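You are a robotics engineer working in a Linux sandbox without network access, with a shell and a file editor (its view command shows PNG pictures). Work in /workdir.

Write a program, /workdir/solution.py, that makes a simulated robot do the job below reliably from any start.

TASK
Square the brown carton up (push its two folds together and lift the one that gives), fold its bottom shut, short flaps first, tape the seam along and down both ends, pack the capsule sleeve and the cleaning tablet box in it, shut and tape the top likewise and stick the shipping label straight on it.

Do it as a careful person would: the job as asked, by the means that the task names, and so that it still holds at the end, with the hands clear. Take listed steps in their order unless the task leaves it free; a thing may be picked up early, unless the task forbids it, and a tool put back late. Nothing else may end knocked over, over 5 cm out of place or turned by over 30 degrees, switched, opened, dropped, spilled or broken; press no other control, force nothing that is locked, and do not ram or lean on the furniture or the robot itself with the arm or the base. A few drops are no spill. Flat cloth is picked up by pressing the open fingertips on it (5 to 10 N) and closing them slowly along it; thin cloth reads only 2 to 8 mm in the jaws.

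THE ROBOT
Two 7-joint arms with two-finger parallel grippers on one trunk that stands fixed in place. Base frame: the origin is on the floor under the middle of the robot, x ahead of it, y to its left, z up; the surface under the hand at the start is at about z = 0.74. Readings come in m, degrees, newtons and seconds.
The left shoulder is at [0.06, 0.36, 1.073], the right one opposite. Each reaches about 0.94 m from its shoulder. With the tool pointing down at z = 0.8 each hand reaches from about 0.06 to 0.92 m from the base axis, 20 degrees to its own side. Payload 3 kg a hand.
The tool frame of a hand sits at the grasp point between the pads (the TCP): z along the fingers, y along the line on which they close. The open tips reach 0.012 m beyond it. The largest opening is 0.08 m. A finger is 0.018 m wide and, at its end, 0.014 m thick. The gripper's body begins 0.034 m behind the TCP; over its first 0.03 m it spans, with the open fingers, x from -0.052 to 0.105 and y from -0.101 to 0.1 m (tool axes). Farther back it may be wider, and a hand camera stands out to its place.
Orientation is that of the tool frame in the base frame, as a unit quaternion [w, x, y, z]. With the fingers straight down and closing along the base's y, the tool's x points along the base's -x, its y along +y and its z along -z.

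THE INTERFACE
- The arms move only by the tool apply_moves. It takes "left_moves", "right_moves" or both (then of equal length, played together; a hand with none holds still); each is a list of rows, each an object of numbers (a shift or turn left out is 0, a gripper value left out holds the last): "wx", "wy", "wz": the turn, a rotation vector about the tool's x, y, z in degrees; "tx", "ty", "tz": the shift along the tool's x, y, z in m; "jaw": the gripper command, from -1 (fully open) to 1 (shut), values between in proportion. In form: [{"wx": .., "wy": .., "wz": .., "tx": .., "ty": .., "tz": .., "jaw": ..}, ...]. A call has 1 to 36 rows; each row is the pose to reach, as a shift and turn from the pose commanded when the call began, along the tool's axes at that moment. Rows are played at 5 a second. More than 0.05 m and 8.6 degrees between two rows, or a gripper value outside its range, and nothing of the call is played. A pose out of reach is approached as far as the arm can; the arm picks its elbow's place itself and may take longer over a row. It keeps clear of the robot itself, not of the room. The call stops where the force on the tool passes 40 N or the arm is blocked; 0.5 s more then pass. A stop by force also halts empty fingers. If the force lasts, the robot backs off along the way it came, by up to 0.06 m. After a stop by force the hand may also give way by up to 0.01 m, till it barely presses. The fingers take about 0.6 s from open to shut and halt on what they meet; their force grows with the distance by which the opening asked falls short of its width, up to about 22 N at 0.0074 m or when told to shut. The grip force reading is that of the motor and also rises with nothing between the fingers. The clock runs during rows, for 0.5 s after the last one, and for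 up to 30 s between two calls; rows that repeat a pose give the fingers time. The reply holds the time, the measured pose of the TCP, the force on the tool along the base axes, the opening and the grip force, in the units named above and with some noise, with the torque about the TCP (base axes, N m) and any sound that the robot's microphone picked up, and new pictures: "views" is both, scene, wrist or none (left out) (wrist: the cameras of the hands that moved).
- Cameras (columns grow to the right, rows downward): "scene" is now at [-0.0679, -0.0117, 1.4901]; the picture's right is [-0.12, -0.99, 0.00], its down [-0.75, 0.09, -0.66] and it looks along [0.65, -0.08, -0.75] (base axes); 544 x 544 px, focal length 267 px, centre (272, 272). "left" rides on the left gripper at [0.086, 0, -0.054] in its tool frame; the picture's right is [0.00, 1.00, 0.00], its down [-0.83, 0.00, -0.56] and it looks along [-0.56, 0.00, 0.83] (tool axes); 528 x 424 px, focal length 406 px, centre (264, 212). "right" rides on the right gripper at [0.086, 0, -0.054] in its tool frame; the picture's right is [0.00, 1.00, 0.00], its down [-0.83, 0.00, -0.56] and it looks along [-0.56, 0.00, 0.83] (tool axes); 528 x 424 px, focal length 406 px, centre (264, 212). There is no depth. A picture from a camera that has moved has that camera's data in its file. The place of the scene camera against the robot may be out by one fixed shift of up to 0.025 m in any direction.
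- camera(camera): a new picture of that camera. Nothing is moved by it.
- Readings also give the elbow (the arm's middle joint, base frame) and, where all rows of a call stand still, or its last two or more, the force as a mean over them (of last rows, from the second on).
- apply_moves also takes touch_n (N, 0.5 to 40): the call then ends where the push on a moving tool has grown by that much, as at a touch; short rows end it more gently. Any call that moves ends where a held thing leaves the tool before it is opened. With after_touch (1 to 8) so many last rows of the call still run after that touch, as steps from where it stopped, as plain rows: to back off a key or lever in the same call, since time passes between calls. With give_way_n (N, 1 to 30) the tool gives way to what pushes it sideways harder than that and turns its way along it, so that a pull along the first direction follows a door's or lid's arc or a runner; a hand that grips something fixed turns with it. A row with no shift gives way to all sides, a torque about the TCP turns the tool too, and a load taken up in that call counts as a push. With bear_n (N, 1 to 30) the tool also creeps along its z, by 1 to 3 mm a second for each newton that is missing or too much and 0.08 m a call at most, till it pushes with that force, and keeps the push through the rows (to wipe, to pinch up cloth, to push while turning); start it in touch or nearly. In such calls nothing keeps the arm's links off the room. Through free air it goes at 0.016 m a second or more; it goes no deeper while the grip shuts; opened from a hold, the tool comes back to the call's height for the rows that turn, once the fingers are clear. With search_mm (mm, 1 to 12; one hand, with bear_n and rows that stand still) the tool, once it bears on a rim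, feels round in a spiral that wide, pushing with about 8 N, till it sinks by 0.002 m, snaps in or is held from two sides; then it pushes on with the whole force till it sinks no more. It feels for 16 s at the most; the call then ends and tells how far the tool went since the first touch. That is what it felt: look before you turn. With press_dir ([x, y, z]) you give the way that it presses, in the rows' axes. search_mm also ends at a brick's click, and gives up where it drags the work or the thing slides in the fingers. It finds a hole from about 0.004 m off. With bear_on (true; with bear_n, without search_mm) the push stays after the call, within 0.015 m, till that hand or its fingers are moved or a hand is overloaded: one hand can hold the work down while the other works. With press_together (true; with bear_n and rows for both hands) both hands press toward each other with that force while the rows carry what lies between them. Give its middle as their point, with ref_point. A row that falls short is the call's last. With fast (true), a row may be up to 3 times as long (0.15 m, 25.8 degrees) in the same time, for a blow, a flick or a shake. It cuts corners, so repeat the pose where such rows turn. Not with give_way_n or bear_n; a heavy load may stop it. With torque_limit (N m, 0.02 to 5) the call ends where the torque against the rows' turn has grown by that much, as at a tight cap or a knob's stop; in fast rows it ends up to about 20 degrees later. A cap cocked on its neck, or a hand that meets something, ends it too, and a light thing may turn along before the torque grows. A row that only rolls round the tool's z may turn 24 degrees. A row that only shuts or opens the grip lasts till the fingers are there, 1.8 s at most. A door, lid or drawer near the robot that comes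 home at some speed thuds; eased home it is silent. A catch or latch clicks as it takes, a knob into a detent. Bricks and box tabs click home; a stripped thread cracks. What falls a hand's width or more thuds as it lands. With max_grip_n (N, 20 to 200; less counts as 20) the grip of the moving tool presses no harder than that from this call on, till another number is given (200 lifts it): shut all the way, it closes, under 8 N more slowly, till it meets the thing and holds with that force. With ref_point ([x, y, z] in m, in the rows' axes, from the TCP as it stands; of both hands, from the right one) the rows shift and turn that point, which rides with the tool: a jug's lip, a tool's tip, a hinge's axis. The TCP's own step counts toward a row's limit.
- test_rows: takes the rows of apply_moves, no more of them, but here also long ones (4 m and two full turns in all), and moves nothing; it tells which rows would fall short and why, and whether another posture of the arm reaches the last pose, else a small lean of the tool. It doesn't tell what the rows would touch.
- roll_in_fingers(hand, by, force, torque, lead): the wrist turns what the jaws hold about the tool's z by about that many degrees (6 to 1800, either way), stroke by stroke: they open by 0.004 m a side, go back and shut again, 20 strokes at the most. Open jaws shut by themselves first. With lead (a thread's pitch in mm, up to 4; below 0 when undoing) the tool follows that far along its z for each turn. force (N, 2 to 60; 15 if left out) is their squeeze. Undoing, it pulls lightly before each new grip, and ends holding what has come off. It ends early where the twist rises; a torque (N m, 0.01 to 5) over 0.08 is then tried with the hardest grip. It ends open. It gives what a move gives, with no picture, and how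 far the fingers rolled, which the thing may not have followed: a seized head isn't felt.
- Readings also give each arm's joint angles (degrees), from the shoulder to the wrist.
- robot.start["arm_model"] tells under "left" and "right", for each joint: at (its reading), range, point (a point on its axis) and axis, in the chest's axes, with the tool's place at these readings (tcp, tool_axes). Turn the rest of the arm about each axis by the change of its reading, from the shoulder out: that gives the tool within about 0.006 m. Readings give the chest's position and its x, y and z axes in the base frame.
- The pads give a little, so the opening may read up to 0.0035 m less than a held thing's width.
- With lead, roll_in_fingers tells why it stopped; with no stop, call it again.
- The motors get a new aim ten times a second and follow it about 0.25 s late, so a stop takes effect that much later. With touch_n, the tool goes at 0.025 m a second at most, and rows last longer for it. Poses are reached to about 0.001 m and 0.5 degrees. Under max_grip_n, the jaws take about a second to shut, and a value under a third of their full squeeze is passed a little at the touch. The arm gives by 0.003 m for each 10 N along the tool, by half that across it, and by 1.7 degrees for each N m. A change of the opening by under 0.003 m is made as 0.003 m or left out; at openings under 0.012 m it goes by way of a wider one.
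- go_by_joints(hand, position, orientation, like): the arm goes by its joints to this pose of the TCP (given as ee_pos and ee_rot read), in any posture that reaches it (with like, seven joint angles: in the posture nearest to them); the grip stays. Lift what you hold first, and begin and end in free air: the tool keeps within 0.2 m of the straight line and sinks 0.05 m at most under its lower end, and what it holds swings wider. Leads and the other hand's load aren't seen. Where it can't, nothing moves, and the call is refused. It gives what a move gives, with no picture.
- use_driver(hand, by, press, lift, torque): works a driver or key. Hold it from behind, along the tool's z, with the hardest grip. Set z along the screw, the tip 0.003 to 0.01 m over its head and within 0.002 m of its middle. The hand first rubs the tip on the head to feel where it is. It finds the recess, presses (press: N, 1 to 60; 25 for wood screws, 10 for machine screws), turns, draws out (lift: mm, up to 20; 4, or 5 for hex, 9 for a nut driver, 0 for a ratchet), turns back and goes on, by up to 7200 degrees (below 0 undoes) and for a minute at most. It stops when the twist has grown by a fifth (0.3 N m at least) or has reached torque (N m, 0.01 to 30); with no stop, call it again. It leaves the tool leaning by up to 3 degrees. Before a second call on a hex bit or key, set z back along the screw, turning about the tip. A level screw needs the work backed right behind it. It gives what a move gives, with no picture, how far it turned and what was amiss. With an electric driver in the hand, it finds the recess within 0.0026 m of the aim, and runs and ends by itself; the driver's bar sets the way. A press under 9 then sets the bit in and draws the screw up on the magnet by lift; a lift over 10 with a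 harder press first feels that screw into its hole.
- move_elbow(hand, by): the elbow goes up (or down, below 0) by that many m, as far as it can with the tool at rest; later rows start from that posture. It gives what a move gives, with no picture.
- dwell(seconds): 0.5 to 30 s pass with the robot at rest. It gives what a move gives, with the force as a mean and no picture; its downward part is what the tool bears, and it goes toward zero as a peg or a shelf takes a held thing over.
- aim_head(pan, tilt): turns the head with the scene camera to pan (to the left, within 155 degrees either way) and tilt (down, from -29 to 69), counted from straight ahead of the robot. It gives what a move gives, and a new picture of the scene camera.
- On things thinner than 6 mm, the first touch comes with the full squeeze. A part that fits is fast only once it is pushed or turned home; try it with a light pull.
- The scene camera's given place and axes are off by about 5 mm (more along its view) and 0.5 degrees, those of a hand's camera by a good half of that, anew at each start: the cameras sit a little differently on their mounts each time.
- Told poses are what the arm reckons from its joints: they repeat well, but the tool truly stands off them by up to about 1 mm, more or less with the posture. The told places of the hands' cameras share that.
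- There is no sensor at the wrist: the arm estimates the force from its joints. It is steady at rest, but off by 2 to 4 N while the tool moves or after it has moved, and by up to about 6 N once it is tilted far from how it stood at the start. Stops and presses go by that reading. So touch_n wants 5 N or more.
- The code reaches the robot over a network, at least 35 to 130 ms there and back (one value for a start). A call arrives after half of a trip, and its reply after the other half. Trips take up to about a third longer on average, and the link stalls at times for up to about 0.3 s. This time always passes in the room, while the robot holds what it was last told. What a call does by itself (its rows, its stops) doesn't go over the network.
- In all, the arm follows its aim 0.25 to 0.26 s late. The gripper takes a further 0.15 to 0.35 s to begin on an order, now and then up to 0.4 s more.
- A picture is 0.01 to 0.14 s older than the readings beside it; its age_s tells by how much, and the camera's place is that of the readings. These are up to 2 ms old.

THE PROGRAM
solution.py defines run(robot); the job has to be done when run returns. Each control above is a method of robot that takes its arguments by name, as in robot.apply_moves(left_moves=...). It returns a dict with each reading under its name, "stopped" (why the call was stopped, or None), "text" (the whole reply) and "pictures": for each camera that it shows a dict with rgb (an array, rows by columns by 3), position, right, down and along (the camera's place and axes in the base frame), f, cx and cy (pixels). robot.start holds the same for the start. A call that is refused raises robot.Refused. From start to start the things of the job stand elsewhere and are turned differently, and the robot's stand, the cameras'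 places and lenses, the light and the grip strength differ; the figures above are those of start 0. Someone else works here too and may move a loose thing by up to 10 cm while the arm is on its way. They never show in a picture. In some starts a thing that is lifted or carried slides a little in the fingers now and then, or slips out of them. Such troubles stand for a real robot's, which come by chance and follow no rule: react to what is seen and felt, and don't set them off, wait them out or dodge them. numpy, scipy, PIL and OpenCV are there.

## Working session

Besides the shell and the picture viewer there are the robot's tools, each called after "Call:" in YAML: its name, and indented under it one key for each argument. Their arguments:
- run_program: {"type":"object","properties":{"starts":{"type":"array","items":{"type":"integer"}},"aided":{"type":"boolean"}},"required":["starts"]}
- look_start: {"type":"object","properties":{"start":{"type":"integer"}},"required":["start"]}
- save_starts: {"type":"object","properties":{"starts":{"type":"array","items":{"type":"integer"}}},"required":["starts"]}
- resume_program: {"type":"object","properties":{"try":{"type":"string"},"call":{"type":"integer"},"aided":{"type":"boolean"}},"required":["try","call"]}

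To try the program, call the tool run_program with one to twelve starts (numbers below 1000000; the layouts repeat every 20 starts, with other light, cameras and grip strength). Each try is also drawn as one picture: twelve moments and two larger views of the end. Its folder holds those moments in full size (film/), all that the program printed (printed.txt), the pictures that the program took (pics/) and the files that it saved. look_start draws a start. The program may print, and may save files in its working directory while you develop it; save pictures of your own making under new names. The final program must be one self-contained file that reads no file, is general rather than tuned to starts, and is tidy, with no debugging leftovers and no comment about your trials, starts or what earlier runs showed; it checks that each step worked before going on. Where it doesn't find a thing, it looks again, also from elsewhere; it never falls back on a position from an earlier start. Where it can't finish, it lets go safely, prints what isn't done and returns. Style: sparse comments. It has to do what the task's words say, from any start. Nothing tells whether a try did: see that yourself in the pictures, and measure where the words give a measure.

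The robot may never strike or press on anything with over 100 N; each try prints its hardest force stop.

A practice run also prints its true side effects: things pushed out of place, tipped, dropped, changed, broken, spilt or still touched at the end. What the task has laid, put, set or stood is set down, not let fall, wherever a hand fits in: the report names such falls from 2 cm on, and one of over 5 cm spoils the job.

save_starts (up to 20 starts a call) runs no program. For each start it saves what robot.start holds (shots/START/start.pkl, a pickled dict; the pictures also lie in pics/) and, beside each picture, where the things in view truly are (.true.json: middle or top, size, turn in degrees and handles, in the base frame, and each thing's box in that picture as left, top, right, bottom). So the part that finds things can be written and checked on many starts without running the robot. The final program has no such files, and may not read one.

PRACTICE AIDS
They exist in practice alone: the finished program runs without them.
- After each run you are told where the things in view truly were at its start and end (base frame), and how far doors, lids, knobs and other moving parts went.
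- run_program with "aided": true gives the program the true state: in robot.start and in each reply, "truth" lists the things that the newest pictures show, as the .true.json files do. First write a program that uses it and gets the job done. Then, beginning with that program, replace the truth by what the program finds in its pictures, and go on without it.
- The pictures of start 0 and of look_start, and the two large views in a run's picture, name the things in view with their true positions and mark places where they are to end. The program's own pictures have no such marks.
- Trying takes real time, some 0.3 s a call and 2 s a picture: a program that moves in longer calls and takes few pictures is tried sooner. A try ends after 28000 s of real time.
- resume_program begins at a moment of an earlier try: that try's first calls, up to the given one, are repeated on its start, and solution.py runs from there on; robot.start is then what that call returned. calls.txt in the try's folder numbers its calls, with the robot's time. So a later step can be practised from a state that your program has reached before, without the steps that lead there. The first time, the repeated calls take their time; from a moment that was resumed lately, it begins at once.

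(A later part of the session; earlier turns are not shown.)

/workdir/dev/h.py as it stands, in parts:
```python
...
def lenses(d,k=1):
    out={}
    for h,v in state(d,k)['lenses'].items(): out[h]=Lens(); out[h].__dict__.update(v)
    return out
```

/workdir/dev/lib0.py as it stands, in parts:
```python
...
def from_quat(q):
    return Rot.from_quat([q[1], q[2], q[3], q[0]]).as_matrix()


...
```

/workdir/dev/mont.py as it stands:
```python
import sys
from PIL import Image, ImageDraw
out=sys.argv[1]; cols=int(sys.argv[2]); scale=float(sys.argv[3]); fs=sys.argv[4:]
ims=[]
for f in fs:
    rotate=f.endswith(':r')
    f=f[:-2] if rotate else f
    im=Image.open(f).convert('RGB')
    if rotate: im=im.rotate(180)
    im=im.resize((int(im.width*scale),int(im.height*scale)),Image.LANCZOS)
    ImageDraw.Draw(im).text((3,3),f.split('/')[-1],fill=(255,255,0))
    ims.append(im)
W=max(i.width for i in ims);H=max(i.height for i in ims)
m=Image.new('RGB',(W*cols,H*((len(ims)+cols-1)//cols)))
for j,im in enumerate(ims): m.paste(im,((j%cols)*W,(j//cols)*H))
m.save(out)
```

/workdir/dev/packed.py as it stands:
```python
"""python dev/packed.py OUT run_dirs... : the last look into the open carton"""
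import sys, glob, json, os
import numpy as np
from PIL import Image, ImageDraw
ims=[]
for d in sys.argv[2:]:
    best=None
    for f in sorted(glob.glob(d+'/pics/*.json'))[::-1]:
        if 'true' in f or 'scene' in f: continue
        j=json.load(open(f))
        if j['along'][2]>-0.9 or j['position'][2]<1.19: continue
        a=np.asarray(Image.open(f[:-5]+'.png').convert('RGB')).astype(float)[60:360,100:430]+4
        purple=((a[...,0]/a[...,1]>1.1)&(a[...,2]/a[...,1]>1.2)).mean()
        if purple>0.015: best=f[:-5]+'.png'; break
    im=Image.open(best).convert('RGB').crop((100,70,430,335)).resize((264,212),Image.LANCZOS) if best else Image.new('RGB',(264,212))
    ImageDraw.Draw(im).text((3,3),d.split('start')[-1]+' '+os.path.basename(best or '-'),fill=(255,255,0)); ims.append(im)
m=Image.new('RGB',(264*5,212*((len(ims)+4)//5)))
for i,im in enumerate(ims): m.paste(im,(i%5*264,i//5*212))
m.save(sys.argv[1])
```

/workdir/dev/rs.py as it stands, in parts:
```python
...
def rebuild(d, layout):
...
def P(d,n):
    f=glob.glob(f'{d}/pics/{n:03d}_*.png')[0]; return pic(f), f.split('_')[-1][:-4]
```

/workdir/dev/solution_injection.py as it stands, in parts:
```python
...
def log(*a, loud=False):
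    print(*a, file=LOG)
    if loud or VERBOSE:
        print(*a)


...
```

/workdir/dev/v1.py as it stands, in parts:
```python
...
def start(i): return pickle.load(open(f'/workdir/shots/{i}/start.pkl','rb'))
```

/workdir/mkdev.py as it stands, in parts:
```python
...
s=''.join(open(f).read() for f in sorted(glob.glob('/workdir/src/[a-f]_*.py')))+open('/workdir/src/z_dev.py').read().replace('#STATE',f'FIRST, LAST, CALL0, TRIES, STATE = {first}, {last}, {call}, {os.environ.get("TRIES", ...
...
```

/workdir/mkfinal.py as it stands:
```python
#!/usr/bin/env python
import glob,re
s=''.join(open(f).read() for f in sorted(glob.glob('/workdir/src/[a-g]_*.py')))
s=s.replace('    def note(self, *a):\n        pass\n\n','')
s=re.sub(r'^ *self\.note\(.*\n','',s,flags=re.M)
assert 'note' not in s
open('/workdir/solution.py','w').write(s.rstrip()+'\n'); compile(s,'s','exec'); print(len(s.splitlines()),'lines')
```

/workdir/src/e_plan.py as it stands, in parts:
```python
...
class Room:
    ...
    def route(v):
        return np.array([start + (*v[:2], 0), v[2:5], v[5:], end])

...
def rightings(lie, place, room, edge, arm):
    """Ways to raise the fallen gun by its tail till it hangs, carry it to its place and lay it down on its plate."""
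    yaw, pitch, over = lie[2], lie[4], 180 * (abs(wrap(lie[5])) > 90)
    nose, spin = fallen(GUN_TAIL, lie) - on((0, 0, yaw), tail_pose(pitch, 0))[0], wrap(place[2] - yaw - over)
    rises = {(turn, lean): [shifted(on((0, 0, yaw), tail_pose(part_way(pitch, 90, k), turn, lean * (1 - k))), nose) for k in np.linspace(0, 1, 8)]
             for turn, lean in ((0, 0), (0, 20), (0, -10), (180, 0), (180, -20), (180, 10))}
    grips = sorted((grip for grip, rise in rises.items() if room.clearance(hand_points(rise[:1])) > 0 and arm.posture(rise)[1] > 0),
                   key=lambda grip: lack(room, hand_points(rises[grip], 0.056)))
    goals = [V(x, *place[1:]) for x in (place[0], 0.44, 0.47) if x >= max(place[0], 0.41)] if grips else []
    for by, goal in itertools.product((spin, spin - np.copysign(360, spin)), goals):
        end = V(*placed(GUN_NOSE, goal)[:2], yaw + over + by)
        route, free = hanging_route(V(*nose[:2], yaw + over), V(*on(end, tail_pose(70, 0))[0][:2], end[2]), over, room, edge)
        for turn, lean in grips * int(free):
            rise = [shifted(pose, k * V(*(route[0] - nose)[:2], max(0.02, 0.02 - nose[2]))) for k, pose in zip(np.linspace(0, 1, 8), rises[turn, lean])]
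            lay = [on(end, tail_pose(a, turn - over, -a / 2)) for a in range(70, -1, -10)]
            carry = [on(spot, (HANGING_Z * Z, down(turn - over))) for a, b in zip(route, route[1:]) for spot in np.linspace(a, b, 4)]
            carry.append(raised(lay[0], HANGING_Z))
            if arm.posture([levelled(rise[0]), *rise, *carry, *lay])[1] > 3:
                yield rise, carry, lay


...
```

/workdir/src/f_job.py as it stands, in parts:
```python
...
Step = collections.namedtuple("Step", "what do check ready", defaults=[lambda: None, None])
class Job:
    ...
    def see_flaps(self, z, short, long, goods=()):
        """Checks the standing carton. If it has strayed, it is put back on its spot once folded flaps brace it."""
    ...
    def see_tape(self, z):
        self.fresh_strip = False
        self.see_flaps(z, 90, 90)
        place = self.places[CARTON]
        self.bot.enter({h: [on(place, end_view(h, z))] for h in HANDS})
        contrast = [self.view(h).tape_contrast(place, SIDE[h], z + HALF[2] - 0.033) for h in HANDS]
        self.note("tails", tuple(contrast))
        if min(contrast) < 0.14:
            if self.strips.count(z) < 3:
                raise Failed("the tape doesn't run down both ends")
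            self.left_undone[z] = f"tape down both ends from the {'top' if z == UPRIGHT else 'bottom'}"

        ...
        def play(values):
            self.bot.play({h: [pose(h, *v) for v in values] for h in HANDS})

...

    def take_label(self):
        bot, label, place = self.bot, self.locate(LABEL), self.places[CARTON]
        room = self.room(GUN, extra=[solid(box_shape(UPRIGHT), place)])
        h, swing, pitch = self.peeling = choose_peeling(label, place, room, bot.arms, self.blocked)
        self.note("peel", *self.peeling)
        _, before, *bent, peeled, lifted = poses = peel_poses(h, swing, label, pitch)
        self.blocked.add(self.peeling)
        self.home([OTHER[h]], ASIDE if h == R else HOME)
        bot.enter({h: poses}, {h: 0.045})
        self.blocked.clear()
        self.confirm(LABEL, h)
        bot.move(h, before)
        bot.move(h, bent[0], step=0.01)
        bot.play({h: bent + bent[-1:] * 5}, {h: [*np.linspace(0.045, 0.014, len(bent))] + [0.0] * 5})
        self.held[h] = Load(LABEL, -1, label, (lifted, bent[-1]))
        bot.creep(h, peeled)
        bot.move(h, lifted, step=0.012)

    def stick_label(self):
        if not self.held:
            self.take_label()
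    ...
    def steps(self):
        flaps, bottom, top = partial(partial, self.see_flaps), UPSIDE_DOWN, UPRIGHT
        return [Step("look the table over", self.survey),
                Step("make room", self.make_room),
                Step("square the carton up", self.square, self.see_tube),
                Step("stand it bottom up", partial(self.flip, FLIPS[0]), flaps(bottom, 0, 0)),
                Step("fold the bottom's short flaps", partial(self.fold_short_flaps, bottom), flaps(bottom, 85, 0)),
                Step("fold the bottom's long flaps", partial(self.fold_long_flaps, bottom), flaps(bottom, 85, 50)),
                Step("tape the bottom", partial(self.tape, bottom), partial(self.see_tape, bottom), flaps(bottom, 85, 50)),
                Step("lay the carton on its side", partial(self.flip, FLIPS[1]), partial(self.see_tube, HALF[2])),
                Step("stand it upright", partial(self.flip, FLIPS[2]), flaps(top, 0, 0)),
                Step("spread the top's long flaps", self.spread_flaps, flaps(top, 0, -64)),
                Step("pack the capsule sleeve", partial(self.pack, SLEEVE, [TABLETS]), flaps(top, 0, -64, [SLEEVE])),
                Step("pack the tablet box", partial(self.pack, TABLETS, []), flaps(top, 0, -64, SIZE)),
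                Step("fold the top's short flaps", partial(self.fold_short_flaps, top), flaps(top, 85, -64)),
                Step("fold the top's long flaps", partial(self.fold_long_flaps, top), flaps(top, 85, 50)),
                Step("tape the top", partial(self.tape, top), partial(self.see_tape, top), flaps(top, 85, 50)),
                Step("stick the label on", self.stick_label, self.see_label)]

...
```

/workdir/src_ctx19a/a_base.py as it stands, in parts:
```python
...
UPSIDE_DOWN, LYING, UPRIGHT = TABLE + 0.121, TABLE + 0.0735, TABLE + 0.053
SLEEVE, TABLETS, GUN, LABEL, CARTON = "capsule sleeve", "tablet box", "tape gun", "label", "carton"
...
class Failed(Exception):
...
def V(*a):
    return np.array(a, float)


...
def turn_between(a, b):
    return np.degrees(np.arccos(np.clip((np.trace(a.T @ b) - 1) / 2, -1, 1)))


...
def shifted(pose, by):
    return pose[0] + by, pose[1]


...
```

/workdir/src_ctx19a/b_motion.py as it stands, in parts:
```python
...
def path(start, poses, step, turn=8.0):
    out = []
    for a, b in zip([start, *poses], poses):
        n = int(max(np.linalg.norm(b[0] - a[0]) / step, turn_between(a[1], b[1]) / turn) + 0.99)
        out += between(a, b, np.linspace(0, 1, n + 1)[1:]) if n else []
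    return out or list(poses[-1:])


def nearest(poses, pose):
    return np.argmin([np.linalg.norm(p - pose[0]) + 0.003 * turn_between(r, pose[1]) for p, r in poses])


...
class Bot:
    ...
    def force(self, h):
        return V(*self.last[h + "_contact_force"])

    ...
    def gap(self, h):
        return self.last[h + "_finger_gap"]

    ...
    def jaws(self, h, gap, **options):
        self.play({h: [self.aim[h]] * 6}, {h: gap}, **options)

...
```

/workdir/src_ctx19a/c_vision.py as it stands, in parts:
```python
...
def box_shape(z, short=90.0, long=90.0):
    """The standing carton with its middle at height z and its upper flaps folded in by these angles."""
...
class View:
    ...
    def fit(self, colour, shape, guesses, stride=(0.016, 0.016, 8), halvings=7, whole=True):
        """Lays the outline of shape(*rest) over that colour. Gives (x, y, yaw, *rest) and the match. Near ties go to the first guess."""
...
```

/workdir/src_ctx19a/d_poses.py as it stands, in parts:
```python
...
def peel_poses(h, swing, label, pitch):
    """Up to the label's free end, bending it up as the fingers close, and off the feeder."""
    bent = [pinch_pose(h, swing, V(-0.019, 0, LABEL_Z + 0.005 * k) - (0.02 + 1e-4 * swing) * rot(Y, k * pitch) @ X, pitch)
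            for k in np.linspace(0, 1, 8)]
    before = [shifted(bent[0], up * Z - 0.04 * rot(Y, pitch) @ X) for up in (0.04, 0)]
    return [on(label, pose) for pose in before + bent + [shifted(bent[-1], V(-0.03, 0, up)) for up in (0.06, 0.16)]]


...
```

Call:
resume_program:
  try: "157_start7001"
  call: 356

```text
start 7001: the program ran to its end; ended at 890 s after 3 calls; force stops 1, the hardest at 40 N; side effects: order label is still touched; capsule sleeve was let fall 2 cm into its place; cleaning tablet box was let fall 3 cm into its place; picture: runs/158_start7001/film.png
truly, at the start (base frame, m): capsule sleeve middle [0.601, 0.11, 0.76], turned -64.0 degrees; brown carton inside top [0.351, 0.055, 0.813], turned -68.0 degrees; cleaning tablet box middle [0.61, -0.183, 0.757], turned -57.0 degrees; shipping label middle [0.474, 0.31, 0.815], turned -96.0 degrees; long dark post middle [0.565, 0.455, 0.832], turned -90.0 degrees; long dark post middle [0.565, 0.505, 0.832], turned -90.0 degrees; label feeder middle [0.5, 0.307, 0.777], turned -96.0 degrees; brass thumb nut middle [0.485, 0.46, 0.75], turned -90.0 degrees; short pale post middle [0.565, 0.555, 0.818], turned -90.0 degrees; brass thumb nut middle [0.485, 0.515, 0.75], turned -90.0 degrees; post rack middle [0.565, 0.53, 0.758], turned -90.0 degrees; short pale post middle [0.565, 0.605, 0.818], turned -90.0 degrees; brown carton left top flap middle [0.458, 0.131, 0.748], turned to 0.0 degrees (shut 90.0, open 0.0); leaflet middle [0.801, -0.139, 0.873], turned -97.0 degrees; pale shelf middle [0.37, 0.57, 0.745], turned -90.0 degrees; brown carton back top flap middle [0.525, -0.025, 0.751], turned to 0.0 degrees (shut 90.0, open 0.0)
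truly, at the end (base frame, m): shipping label middle [0.484, 0.309, 0.832], turned -96.0 degrees; label feeder middle [0.5, 0.307, 0.777], turned -96.0 degrees; brass thumb nut middle [0.485, 0.46, 0.75], turned -90.0 degrees; long dark post middle [0.565, 0.455, 0.832], turned -90.0 degrees; brass thumb nut middle [0.485, 0.515, 0.75], turned -90.0 degrees; long dark post middle [0.565, 0.505, 0.832], turned -90.0 degrees; post rack middle [0.565, 0.53, 0.758], turned -90.0 degrees; short pale post middle [0.565, 0.555, 0.818], turned -90.0 degrees; pale shelf middle [0.37, 0.57, 0.745], turned -90.0 degrees; steel collar middle [0.485, 0.575, 0.744], turned -90.0 degrees; short pale post middle [0.565, 0.605, 0.818], turned -90.0 degrees; steel collar middle [0.485, 0.625, 0.744], turned -90.0 degrees; small carafe middle [0.395, 0.715, 0.774], turned -90.0 degrees; brown carton front top flap middle [0.461, -0.061, 0.843], turned to 90.3 degrees (shut 90.0, open 0.0); brown carton back top flap middle [0.388, -0.061, 0.843], turned to 90.3 degrees (shut 90.0, open 0.0); brown carton back wall middle [0.353, -0.061, 0.792], turned to 90.2 degrees (shut 90.0, open 0.0)
truly, parts that move: brown carton left top flap turns from 90 (shut) to 0 (open) degrees: 0 at the start, 0 to 135.3 on the way, 90 at the end; brown carton back top flap turns from 90 (shut) to 0 (open) degrees: 0 at the start, -112.6 to 90.4 on the way, 90.3 at the end; brown carton left wall turns from 90 (shut) to 0 (open) degrees: 2 at the start, 2 to 132.3 on the way, 89.8 at the end; brown carton left bottom flap turns from 90 (shut) to 0 (open) degrees: 0 at the start, 0 to 150.5 on the way, 89.7 at the end; brown carton front top flap turns from 90 (shut) to 0 (open) degrees: 0 at the start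, -111.2 to 90.3 on the way, 90.3 at the end; brown carton back bottom flap turns from 90 (shut) to 0 (open) degrees: 0 at the start, 0 to 90.4 on the way, 90 at the end; brown carton back wall turns from 90 (shut) to 0 (open) degrees: 178 at the start, 47.7 to 178 on the way, 90.2 at the end; brown carton front bottom flap turns from 90 (shut) to 0 (open) degrees: 0 at the start, 0 to 90.4 on the way, 90 at the end
time_s: 889.4
left_ee_pos: [0.4201, 0.5397, 1.0599]
left_ee_rot: [0.001, -0.002, 1.0, 0.001]
left_contact_force: [-1.3, -0.4, 0.1]
left_ft_torque: [0.08, -0.03, -0.01]
left_finger_gap: 0.08
left_finger_force: 0.1
left_joint angles: [-21.5, -24.8, -4.7, 145.8, -2.4, 58.8, -24.5]
left_elbow: [0.0039, 0.345, 1.394]
right_ee_pos: [0.4363, 0.309, 0.8466]
right_ee_rot: [0.061, 0.661, 0.67, 0.333]
right_contact_force: [-6.9, -1.3, 2.6]
right_ft_torque: [-0.49, 0.03, -0.05]
right_finger_gap: 0.0002
right_finger_force: 36.3
right_joint angles: [61.7, 46.7, -3.8, 90.9, -65.7, 14.1, -149.9]
right_elbow: [0.201, -0.1101, 1.2299]
right joints allow a turn about the tool's z of: [360.0, -60.0]
chest position: [0.0, -0.0, 1.073]
chest axes: [[1.0, 0.0, 0.0], [0.0, 1.0, 0.0], [0.0, 0.0, 1.0]]
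head pan, tilt: [0.9, 55.1]
stops so far: 1, the hardest at 40 N
stopped in row 9 (right hand): the force on the tool passed its limit at 40 N (the readings are from after the stop); the commanded pose is now the measured one
```

```bash
cd /workdir && cp final_v7.py solution.py; ls runs | tail -1; ls runs/158*/pics | grep png | tail -8
```

```text
158_start7001
407_right.png
408_left.png
409_scene.png
```

```bash
cd /workdir && d=runs/158_start7001/pics; e=runs/157_start7001/pics; python dev/mont.py /tmp/m.png 2 1.2 $e/402_right.png $d/407_right.png $d/408_left.png $d/409_scene.png
```

```text
(no output)
```

View /tmp/m.png

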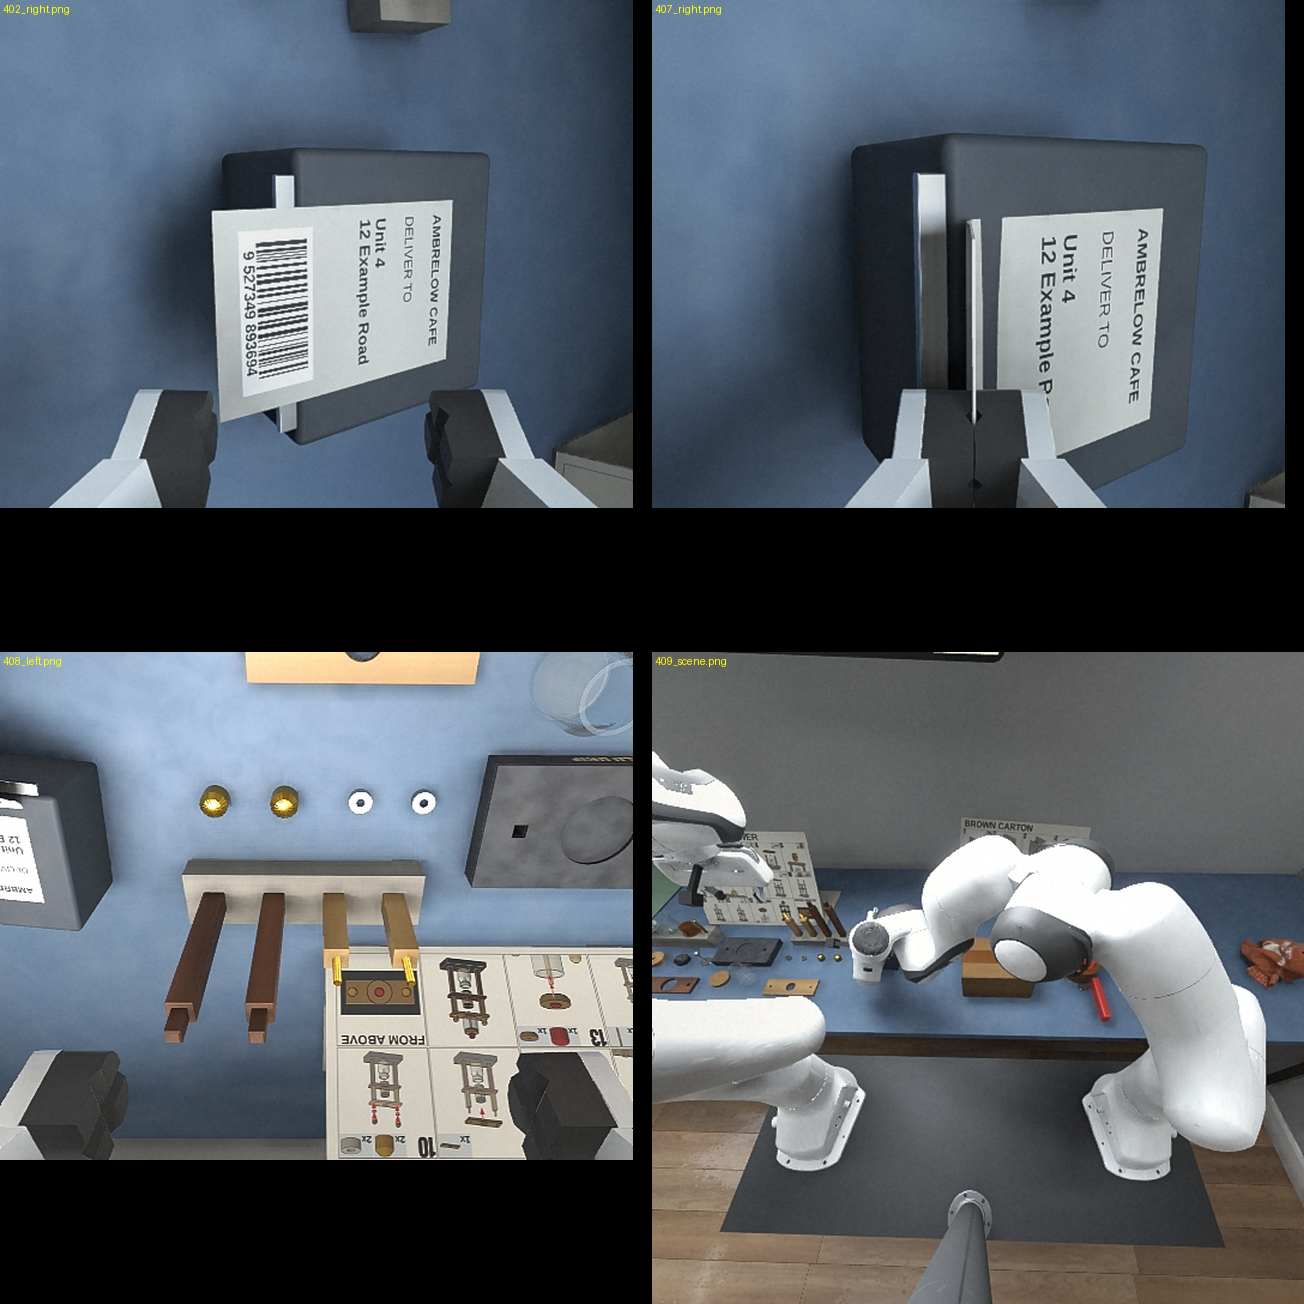

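```bash
cd /workdir; cat dev/ends.py; python dev/ends.py /tmp/e1.png runs/157_start700{0,2,3,4,5}; python dev/ends.py /tmp/e2.png runs/157_start700{6,7,8,9}; python dev/packed.py /tmp/p.png runs/157_start700{0,2,3,4,5,6,7,8,9}
```

```text
"""python dev/ends.py OUT run_dirs... : per try, the tape's end views, the packed carton and the label"""
import sys, glob, json, os
import numpy as np
from PIL import Image, ImageDraw
rows=[]
for d in sys.argv[2:]:
    pics=[]
    for f in sorted(glob.glob(d+'/pics/*.json')):
        if 'true' in f or 'scene' in f: continue
        pics.append((f[:-5]+'.png', json.load(open(f))))
    ends=[i for i in range(len(pics)-1) if 'left' in pics[i][0] and 'right' in pics[i+1][0]
          and pics[i][1]['along'][1]<-0.7 and pics[i+1][1]['along'][1]>0.7
          and int(os.path.basename(pics[i+1][0])[:3])-int(os.path.basename(pics[i][0])[:3])==1]
    chosen=[]
    for i in ends: chosen+=[pics[i][0],pics[i+1][0]]
    rows.append((d,chosen,pics[-1][0]))
W,H=211,170
cols=max(len(r[1]) for r in rows)+1
m=Image.new('RGB',(W*cols+100,H*len(rows)))
for y,(d,ch,last) in enumerate(rows):
    for x,f in enumerate(ch):
        im=Image.open(f).convert('RGB').rotate(180).resize((W,H),Image.LANCZOS)
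        ImageDraw.Draw(im).text((3,3),d.split('start')[-1]+' '+os.path.basename(f),fill=(255,255,0)); m.paste(im,(x*W,y*H))
    im=Image.open(last).convert('RGB').crop((0,60,528,364)).resize((W+100,H),Image.LANCZOS); m.paste(im,((cols-1)*W,y*H))
m.save(sys.argv[1])
```

View /tmp/e1.png

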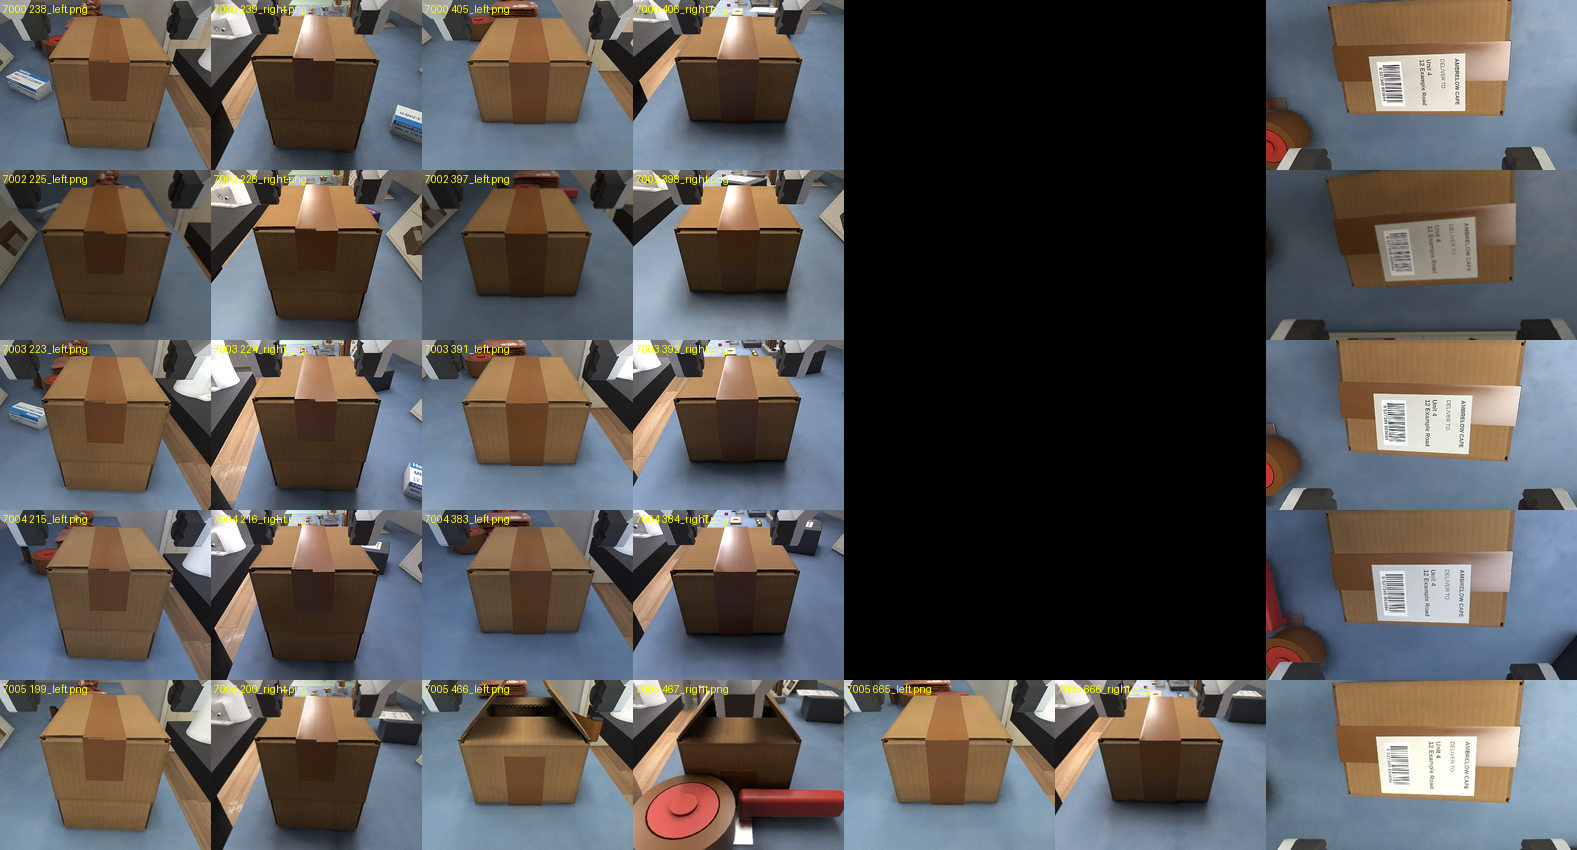

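View /tmp/e2.png

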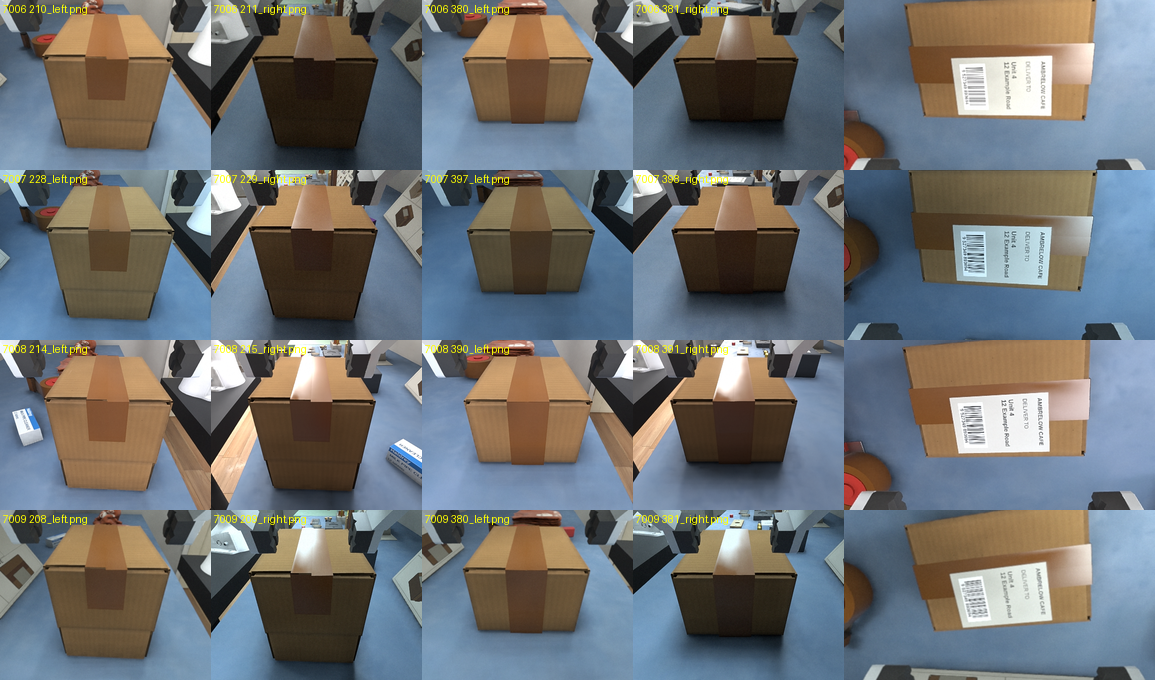

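View /tmp/p.png

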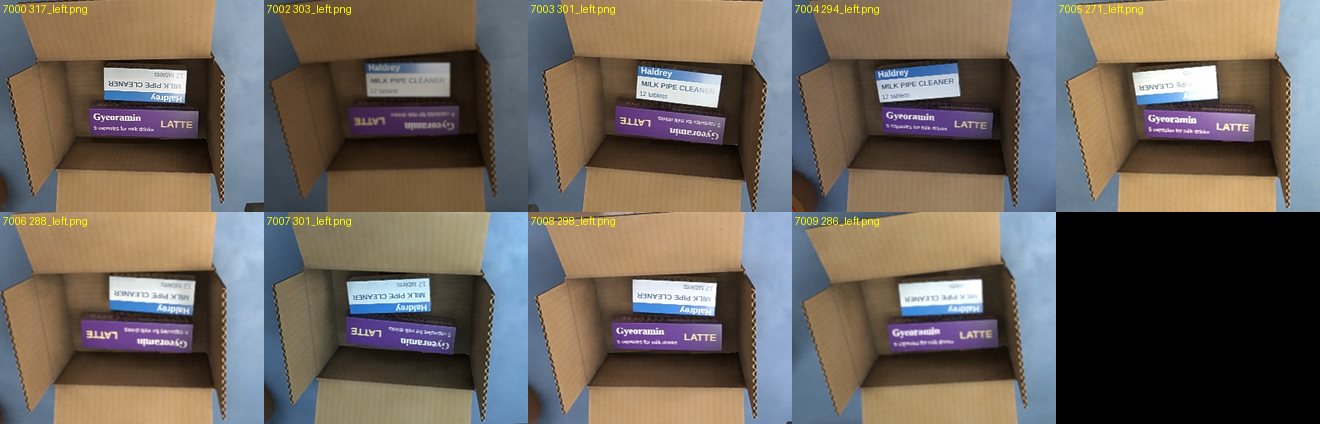

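```bash
cd /workdir && python - <<'EOF'
p='/workdir/src/f_job.py'; s=open(p).read()
old='''        bot.play({h: bent + bent[-1:] * 5}, {h: [*np.linspace(0.045, 0.014, len(bent))] + [0.0] * 5})
'''
new='''        try:
            bot.play({h: bent + bent[-1:] * 5}, {h: [*np.linspace(0.045, 0.014, len(bent))] + [0.0] * 5})
        except Failed:
            if nearest(bent, bot.aim[h]) < len(bent) - 2:
                raise
            bot.jaws(h, 0.0)
'''
assert old in s; s=s.replace(old,new)
old='''    def take_label(self):
'''
new='''    def take_label(self):
        """Pinches the label's free end and peels it off. A jolt as the jaws shut on it doesn't end that."""
'''
assert old in s; s=s.replace(old,new)
old='''Step("stick the label on", self.stick_label, self.see_label)]'''
new='''Step("stick the label on", self.stick_label, self.see_label, partial(self.locate, CARTON, partial(box_shape, top)))]'''
assert old in s; s=s.replace(old,new)
old='''        self.fresh_strip = False
        self.see_flaps(z, 90, 90)
'''
new='''        if z not in self.strips:
            raise Failed("the seam isn't taped")
        self.fresh_strip = False
        self.see_flaps(z, 90, 90)
'''
assert old in s; s=s.replace(old,new)
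open(p,'w').write(s)
p='/workdir/src/e_plan.py'; s=open(p).read()
old='''            rise = [shifted(pose, k * V(*(route[0] - nose)[:2], max(0.02, 0.02 - nose[2]))) for k, pose in zip(np.linspace(0, 1, 8), rises[turn, lean])]
'''
new='''            drift = V(*(route[0] - nose)[:2], max(0.02, 0.02 - nose[2]))
            rise = [shifted(pose, k * drift) for k, pose in zip(np.linspace(0, 1, 8), rises[turn, lean])]
'''
assert old in s; s=s.replace(old,new); open(p,'w').write(s)
EOF
python - <<'EOF'
import sys; sys.path.insert(0,'/workdir/dev')
from rs import *
d='/workdir/runs/157_start7001'
job=rebuild(d,1); places=dict(job.places); places[CARTON]=V(0.4245,-0.060,0.3); places[SLEEVE]=places[TABLETS]=places[CARTON]
p,h=P(d,395); lab=View(p,job.lenses[h],job.edge).fit(LABEL,label_shape,[places[LABEL]],(0.016,0.016,6))[0]; print(lab,places[LABEL]); places[LABEL]=lab
for way in ((0,45),(25,58)):
    bent=peel_poses(R,way[0],lab,way[1])[2:-2]
    pose=(V(0.4363,0.309,0.8466),Rotation.from_quat([0.661,0.67,0.333,0.061]).as_matrix())
    print(way,bent[-1][0],turn_between(bent[-1][1],pose[1]),nearest(bent,pose),len(bent))
pickle.dump({"call":356,"start":{n:job.start[n] for n in ("arm_model","chest position")},"aim":None,"lenses":{c:l.__dict__ for c,l in job.lenses.items()},
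  "job":dict(places=places,shapes={CARTON:box_shape(UPRIGHT,90,90)},edge=job.edge,clutter=job.clutter,bench=places[CARTON].copy(),strips=[UPSIDE_DOWN,UPRIGHT])},open(d+'/state15.pkl','wb'))
EOF
```

```text
[ 0.476  0.31  -6.656] [ 0.475  0.309 -6.75 ]
(0, 45) [0.434 0.314 0.843] 28.297787798853157 7 8
(25, 58) [0.438 0.309 0.848] 0.2998628965626659 6 8
```

```bash
cd /workdir && python - <<'EOF'
p='/workdir/src/f_job.py'; s=open(p).read()
old='''            if nearest(bent, bot.aim[h]) < len(bent) - 2:
'''
assert old in s; s=s.replace(old,'''            if bot.gap(h) > 0.02:
'''); open(p,'w').write(s)
EOF
cat > dev/lab1.py <<'EOF'


_take, _n = Job.take_label, [0]


def take_label(self):
    """practice only: go on from the recorded stop, through the real take_label with its earlier calls skipped"""
    if _n[0]:
        return _take(self)
    _n[0] = 1
    bot, play = self.bot, self.bot.play
    self.locate, self.confirm, self.home = (lambda *a, **k: self.places[LABEL]), (lambda *a: None), (lambda *a: None)
    bot.enter = lambda *a, **k: None

    def skip(paths, gaps=None, **k):
        if gaps and np.ndim(gaps.get(R)):
            del self.locate, self.confirm, self.home, bot.enter, bot.play
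            raise Failed("recorded stop")
    bot.play = skip
    _take(self)
    log("taken", bot.force(R), bot.gap(R))
    if SECOND:
        raise Failed("practice stop with the label in hand")


SECOND = True
Job.take_label = take_label
EOF
./x.sh dev/lab1.py 15 17 157_start7001
```

```text
157_start7001 call 356
```

Call:
resume_program:
  try: "157_start7001"
  call: 356
  aided: true

```text
start 7001: the program ran to its end; ended at 967 s after 33 calls; force stops 1, the hardest at 40 N; side effects: capsule sleeve was let fall 2 cm into its place; cleaning tablet box was let fall 3 cm into its place; picture: runs/159_start7001/film.png
truly, at the start (base frame, m): capsule sleeve middle [0.601, 0.11, 0.76], turned -64.0 degrees; brown carton inside top [0.351, 0.055, 0.813], turned -68.0 degrees; cleaning tablet box middle [0.61, -0.183, 0.757], turned -57.0 degrees; shipping label middle [0.474, 0.31, 0.815], turned -96.0 degrees; long dark post middle [0.565, 0.455, 0.832], turned -90.0 degrees; long dark post middle [0.565, 0.505, 0.832], turned -90.0 degrees; label feeder middle [0.5, 0.307, 0.777], turned -96.0 degrees; brass thumb nut middle [0.485, 0.46, 0.75], turned -90.0 degrees; short pale post middle [0.565, 0.555, 0.818], turned -90.0 degrees; brass thumb nut middle [0.485, 0.515, 0.75], turned -90.0 degrees; post rack middle [0.565, 0.53, 0.758], turned -90.0 degrees; short pale post middle [0.565, 0.605, 0.818], turned -90.0 degrees; brown carton left top flap middle [0.458, 0.131, 0.748], turned to 0.0 degrees (shut 90.0, open 0.0); leaflet middle [0.801, -0.139, 0.873], turned -97.0 degrees; pale shelf middle [0.37, 0.57, 0.745], turned -90.0 degrees; brown carton back top flap middle [0.525, -0.025, 0.751], turned to 0.0 degrees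 (shut 90.0, open 0.0)
truly, at the end (base frame, m): brown carton middle [0.497, -0.06, 0.792], turned -90.0 degrees; shipping label middle [0.453, -0.058, 0.845], turned 0.0 degrees; long dark post middle [0.565, 0.455, 0.832], turned -90.0 degrees; folded orange t-shirt middle [0.471, -0.585, 0.791], turned -90.0 degrees; label feeder middle [0.5, 0.307, 0.777], turned -96.0 degrees; red tape gun middle [0.421, -0.335, 0.769], turned 3.0 degrees; long dark post middle [0.565, 0.505, 0.832], turned -90.0 degrees; folded orange t-shirt middle [0.472, -0.59, 0.771], turned -89.0 degrees; brass thumb nut middle [0.485, 0.46, 0.75], turned -90.0 degrees; folded orange t-shirt middle [0.47, -0.583, 0.75], turned -91.0 degrees; brass thumb nut middle [0.485, 0.515, 0.75], turned -90.0 degrees; short pale post middle [0.565, 0.555, 0.818], turned -90.0 degrees; pale shelf middle [0.37, 0.57, 0.745], turned -90.0 degrees; post rack middle [0.565, 0.53, 0.758], turned -90.0 degrees; short pale post middle [0.565, 0.605, 0.818], turned -90.0 degrees; brown carton right top flap middle [0.425, -0.126, 0.839], turned to 90.0 degrees (shut 90.0, open 0.0)
truly, parts that move: brown carton left top flap turns from 90 (shut) to 0 (open) degrees: 0 at the start, 0 to 90 on the way, 90 at the end; brown carton back top flap turns from 90 (shut) to 0 (open) degrees: 0 at the start, 0 to 90.3 on the way, 90.3 at the end; brown carton front top flap turns from 90 (shut) to 0 (open) degrees: 90.3 at the start, 90.3 to 90.3 on the way, 90.3 at the end; brown carton back wall turns from 90 (shut) to 0 (open) degrees: 90.2 at the start, 90.2 to 90.2 on the way, 90.2 at the end; brown carton right top flap turns from 90 (shut) to 0 (open) degrees: 90 at the start, 90 to 90 on the way, 90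 at the end; brown carton left wall turns from 90 (shut) to 0 (open) degrees: 89.8 at the start, 89.8 to 89.8 on the way, 89.8 at the end; brown carton right wall turns from 90 (shut) to 0 (open) degrees: 89.8 at the start, 89.8 to 89.8 on the way, 89.8 at the end
15 stick the label on t0 c356
  peel right 25 58
taken [-3.1  1.7  0.8] 0.0004
Trouble in the step 'stick the label on': practice stop with the label in hand
  TROUBLE c359 ['stick_label', 'take_label']
[(array([0.42, 0.54, 1.06]), [-21.5, -24.8, -4.7, 145.8, -2.4, 58.8, -24.5]), (array([0.41 , 0.311, 1.009]), [56.1, 28.7, 7.6, 98.1, -52.8, 25.8, -166.2])]
  car 0.426 -0.062 [0.1] m0.95 err 2 -2 0.4 bt90 bw90 lt90 lw90
  lab 0.453 -0.058 [89.9] m0.99 err 0 0 -0.1 
END 16
```

```bash
cd /workdir && ./mkfinal.py && cp solution.py final_v8.py && diff final_v7.py final_v8.py; grep -n "note(\|open(\|pickle\|truth" solution.py
```

```text
1778 lines
1064c1064,1065
<             rise = [shifted(pose, k * V(*(route[0] - nose)[:2], max(0.02, 0.02 - nose[2]))) for k, pose in zip(np.linspace(0, 1, 8), rises[turn, lean])]
---
>             drift = V(*(route[0] - nose)[:2], max(0.02, 0.02 - nose[2]))
>             rise = [shifted(pose, k * drift) for k, pose in zip(np.linspace(0, 1, 8), rises[turn, lean])]
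1221a1223,1224
>         if z not in self.strips:
>             raise Failed("the seam isn't taped")
1645a1649
>         """Pinches the label's free end and peels it off. A jolt as the jaws shut on it doesn't end that."""
1657c1661,1666
<         bot.play({h: bent + bent[-1:] * 5}, {h: [*np.linspace(0.045, 0.014, len(bent))] + [0.0] * 5})
---
>         try:
>             bot.play({h: bent + bent[-1:] * 5}, {h: [*np.linspace(0.045, 0.014, len(bent))] + [0.0] * 5})
>         except Failed:
>             if bot.gap(h) > 0.02:
>                 raise
>             bot.jaws(h, 0.0)
1735c1744
<                 Step("stick the label on", self.stick_label, self.see_label)]
---
>                 Step("stick the label on", self.stick_label, self.see_label, partial(self.locate, CARTON, partial(box_shape, top)))]
```

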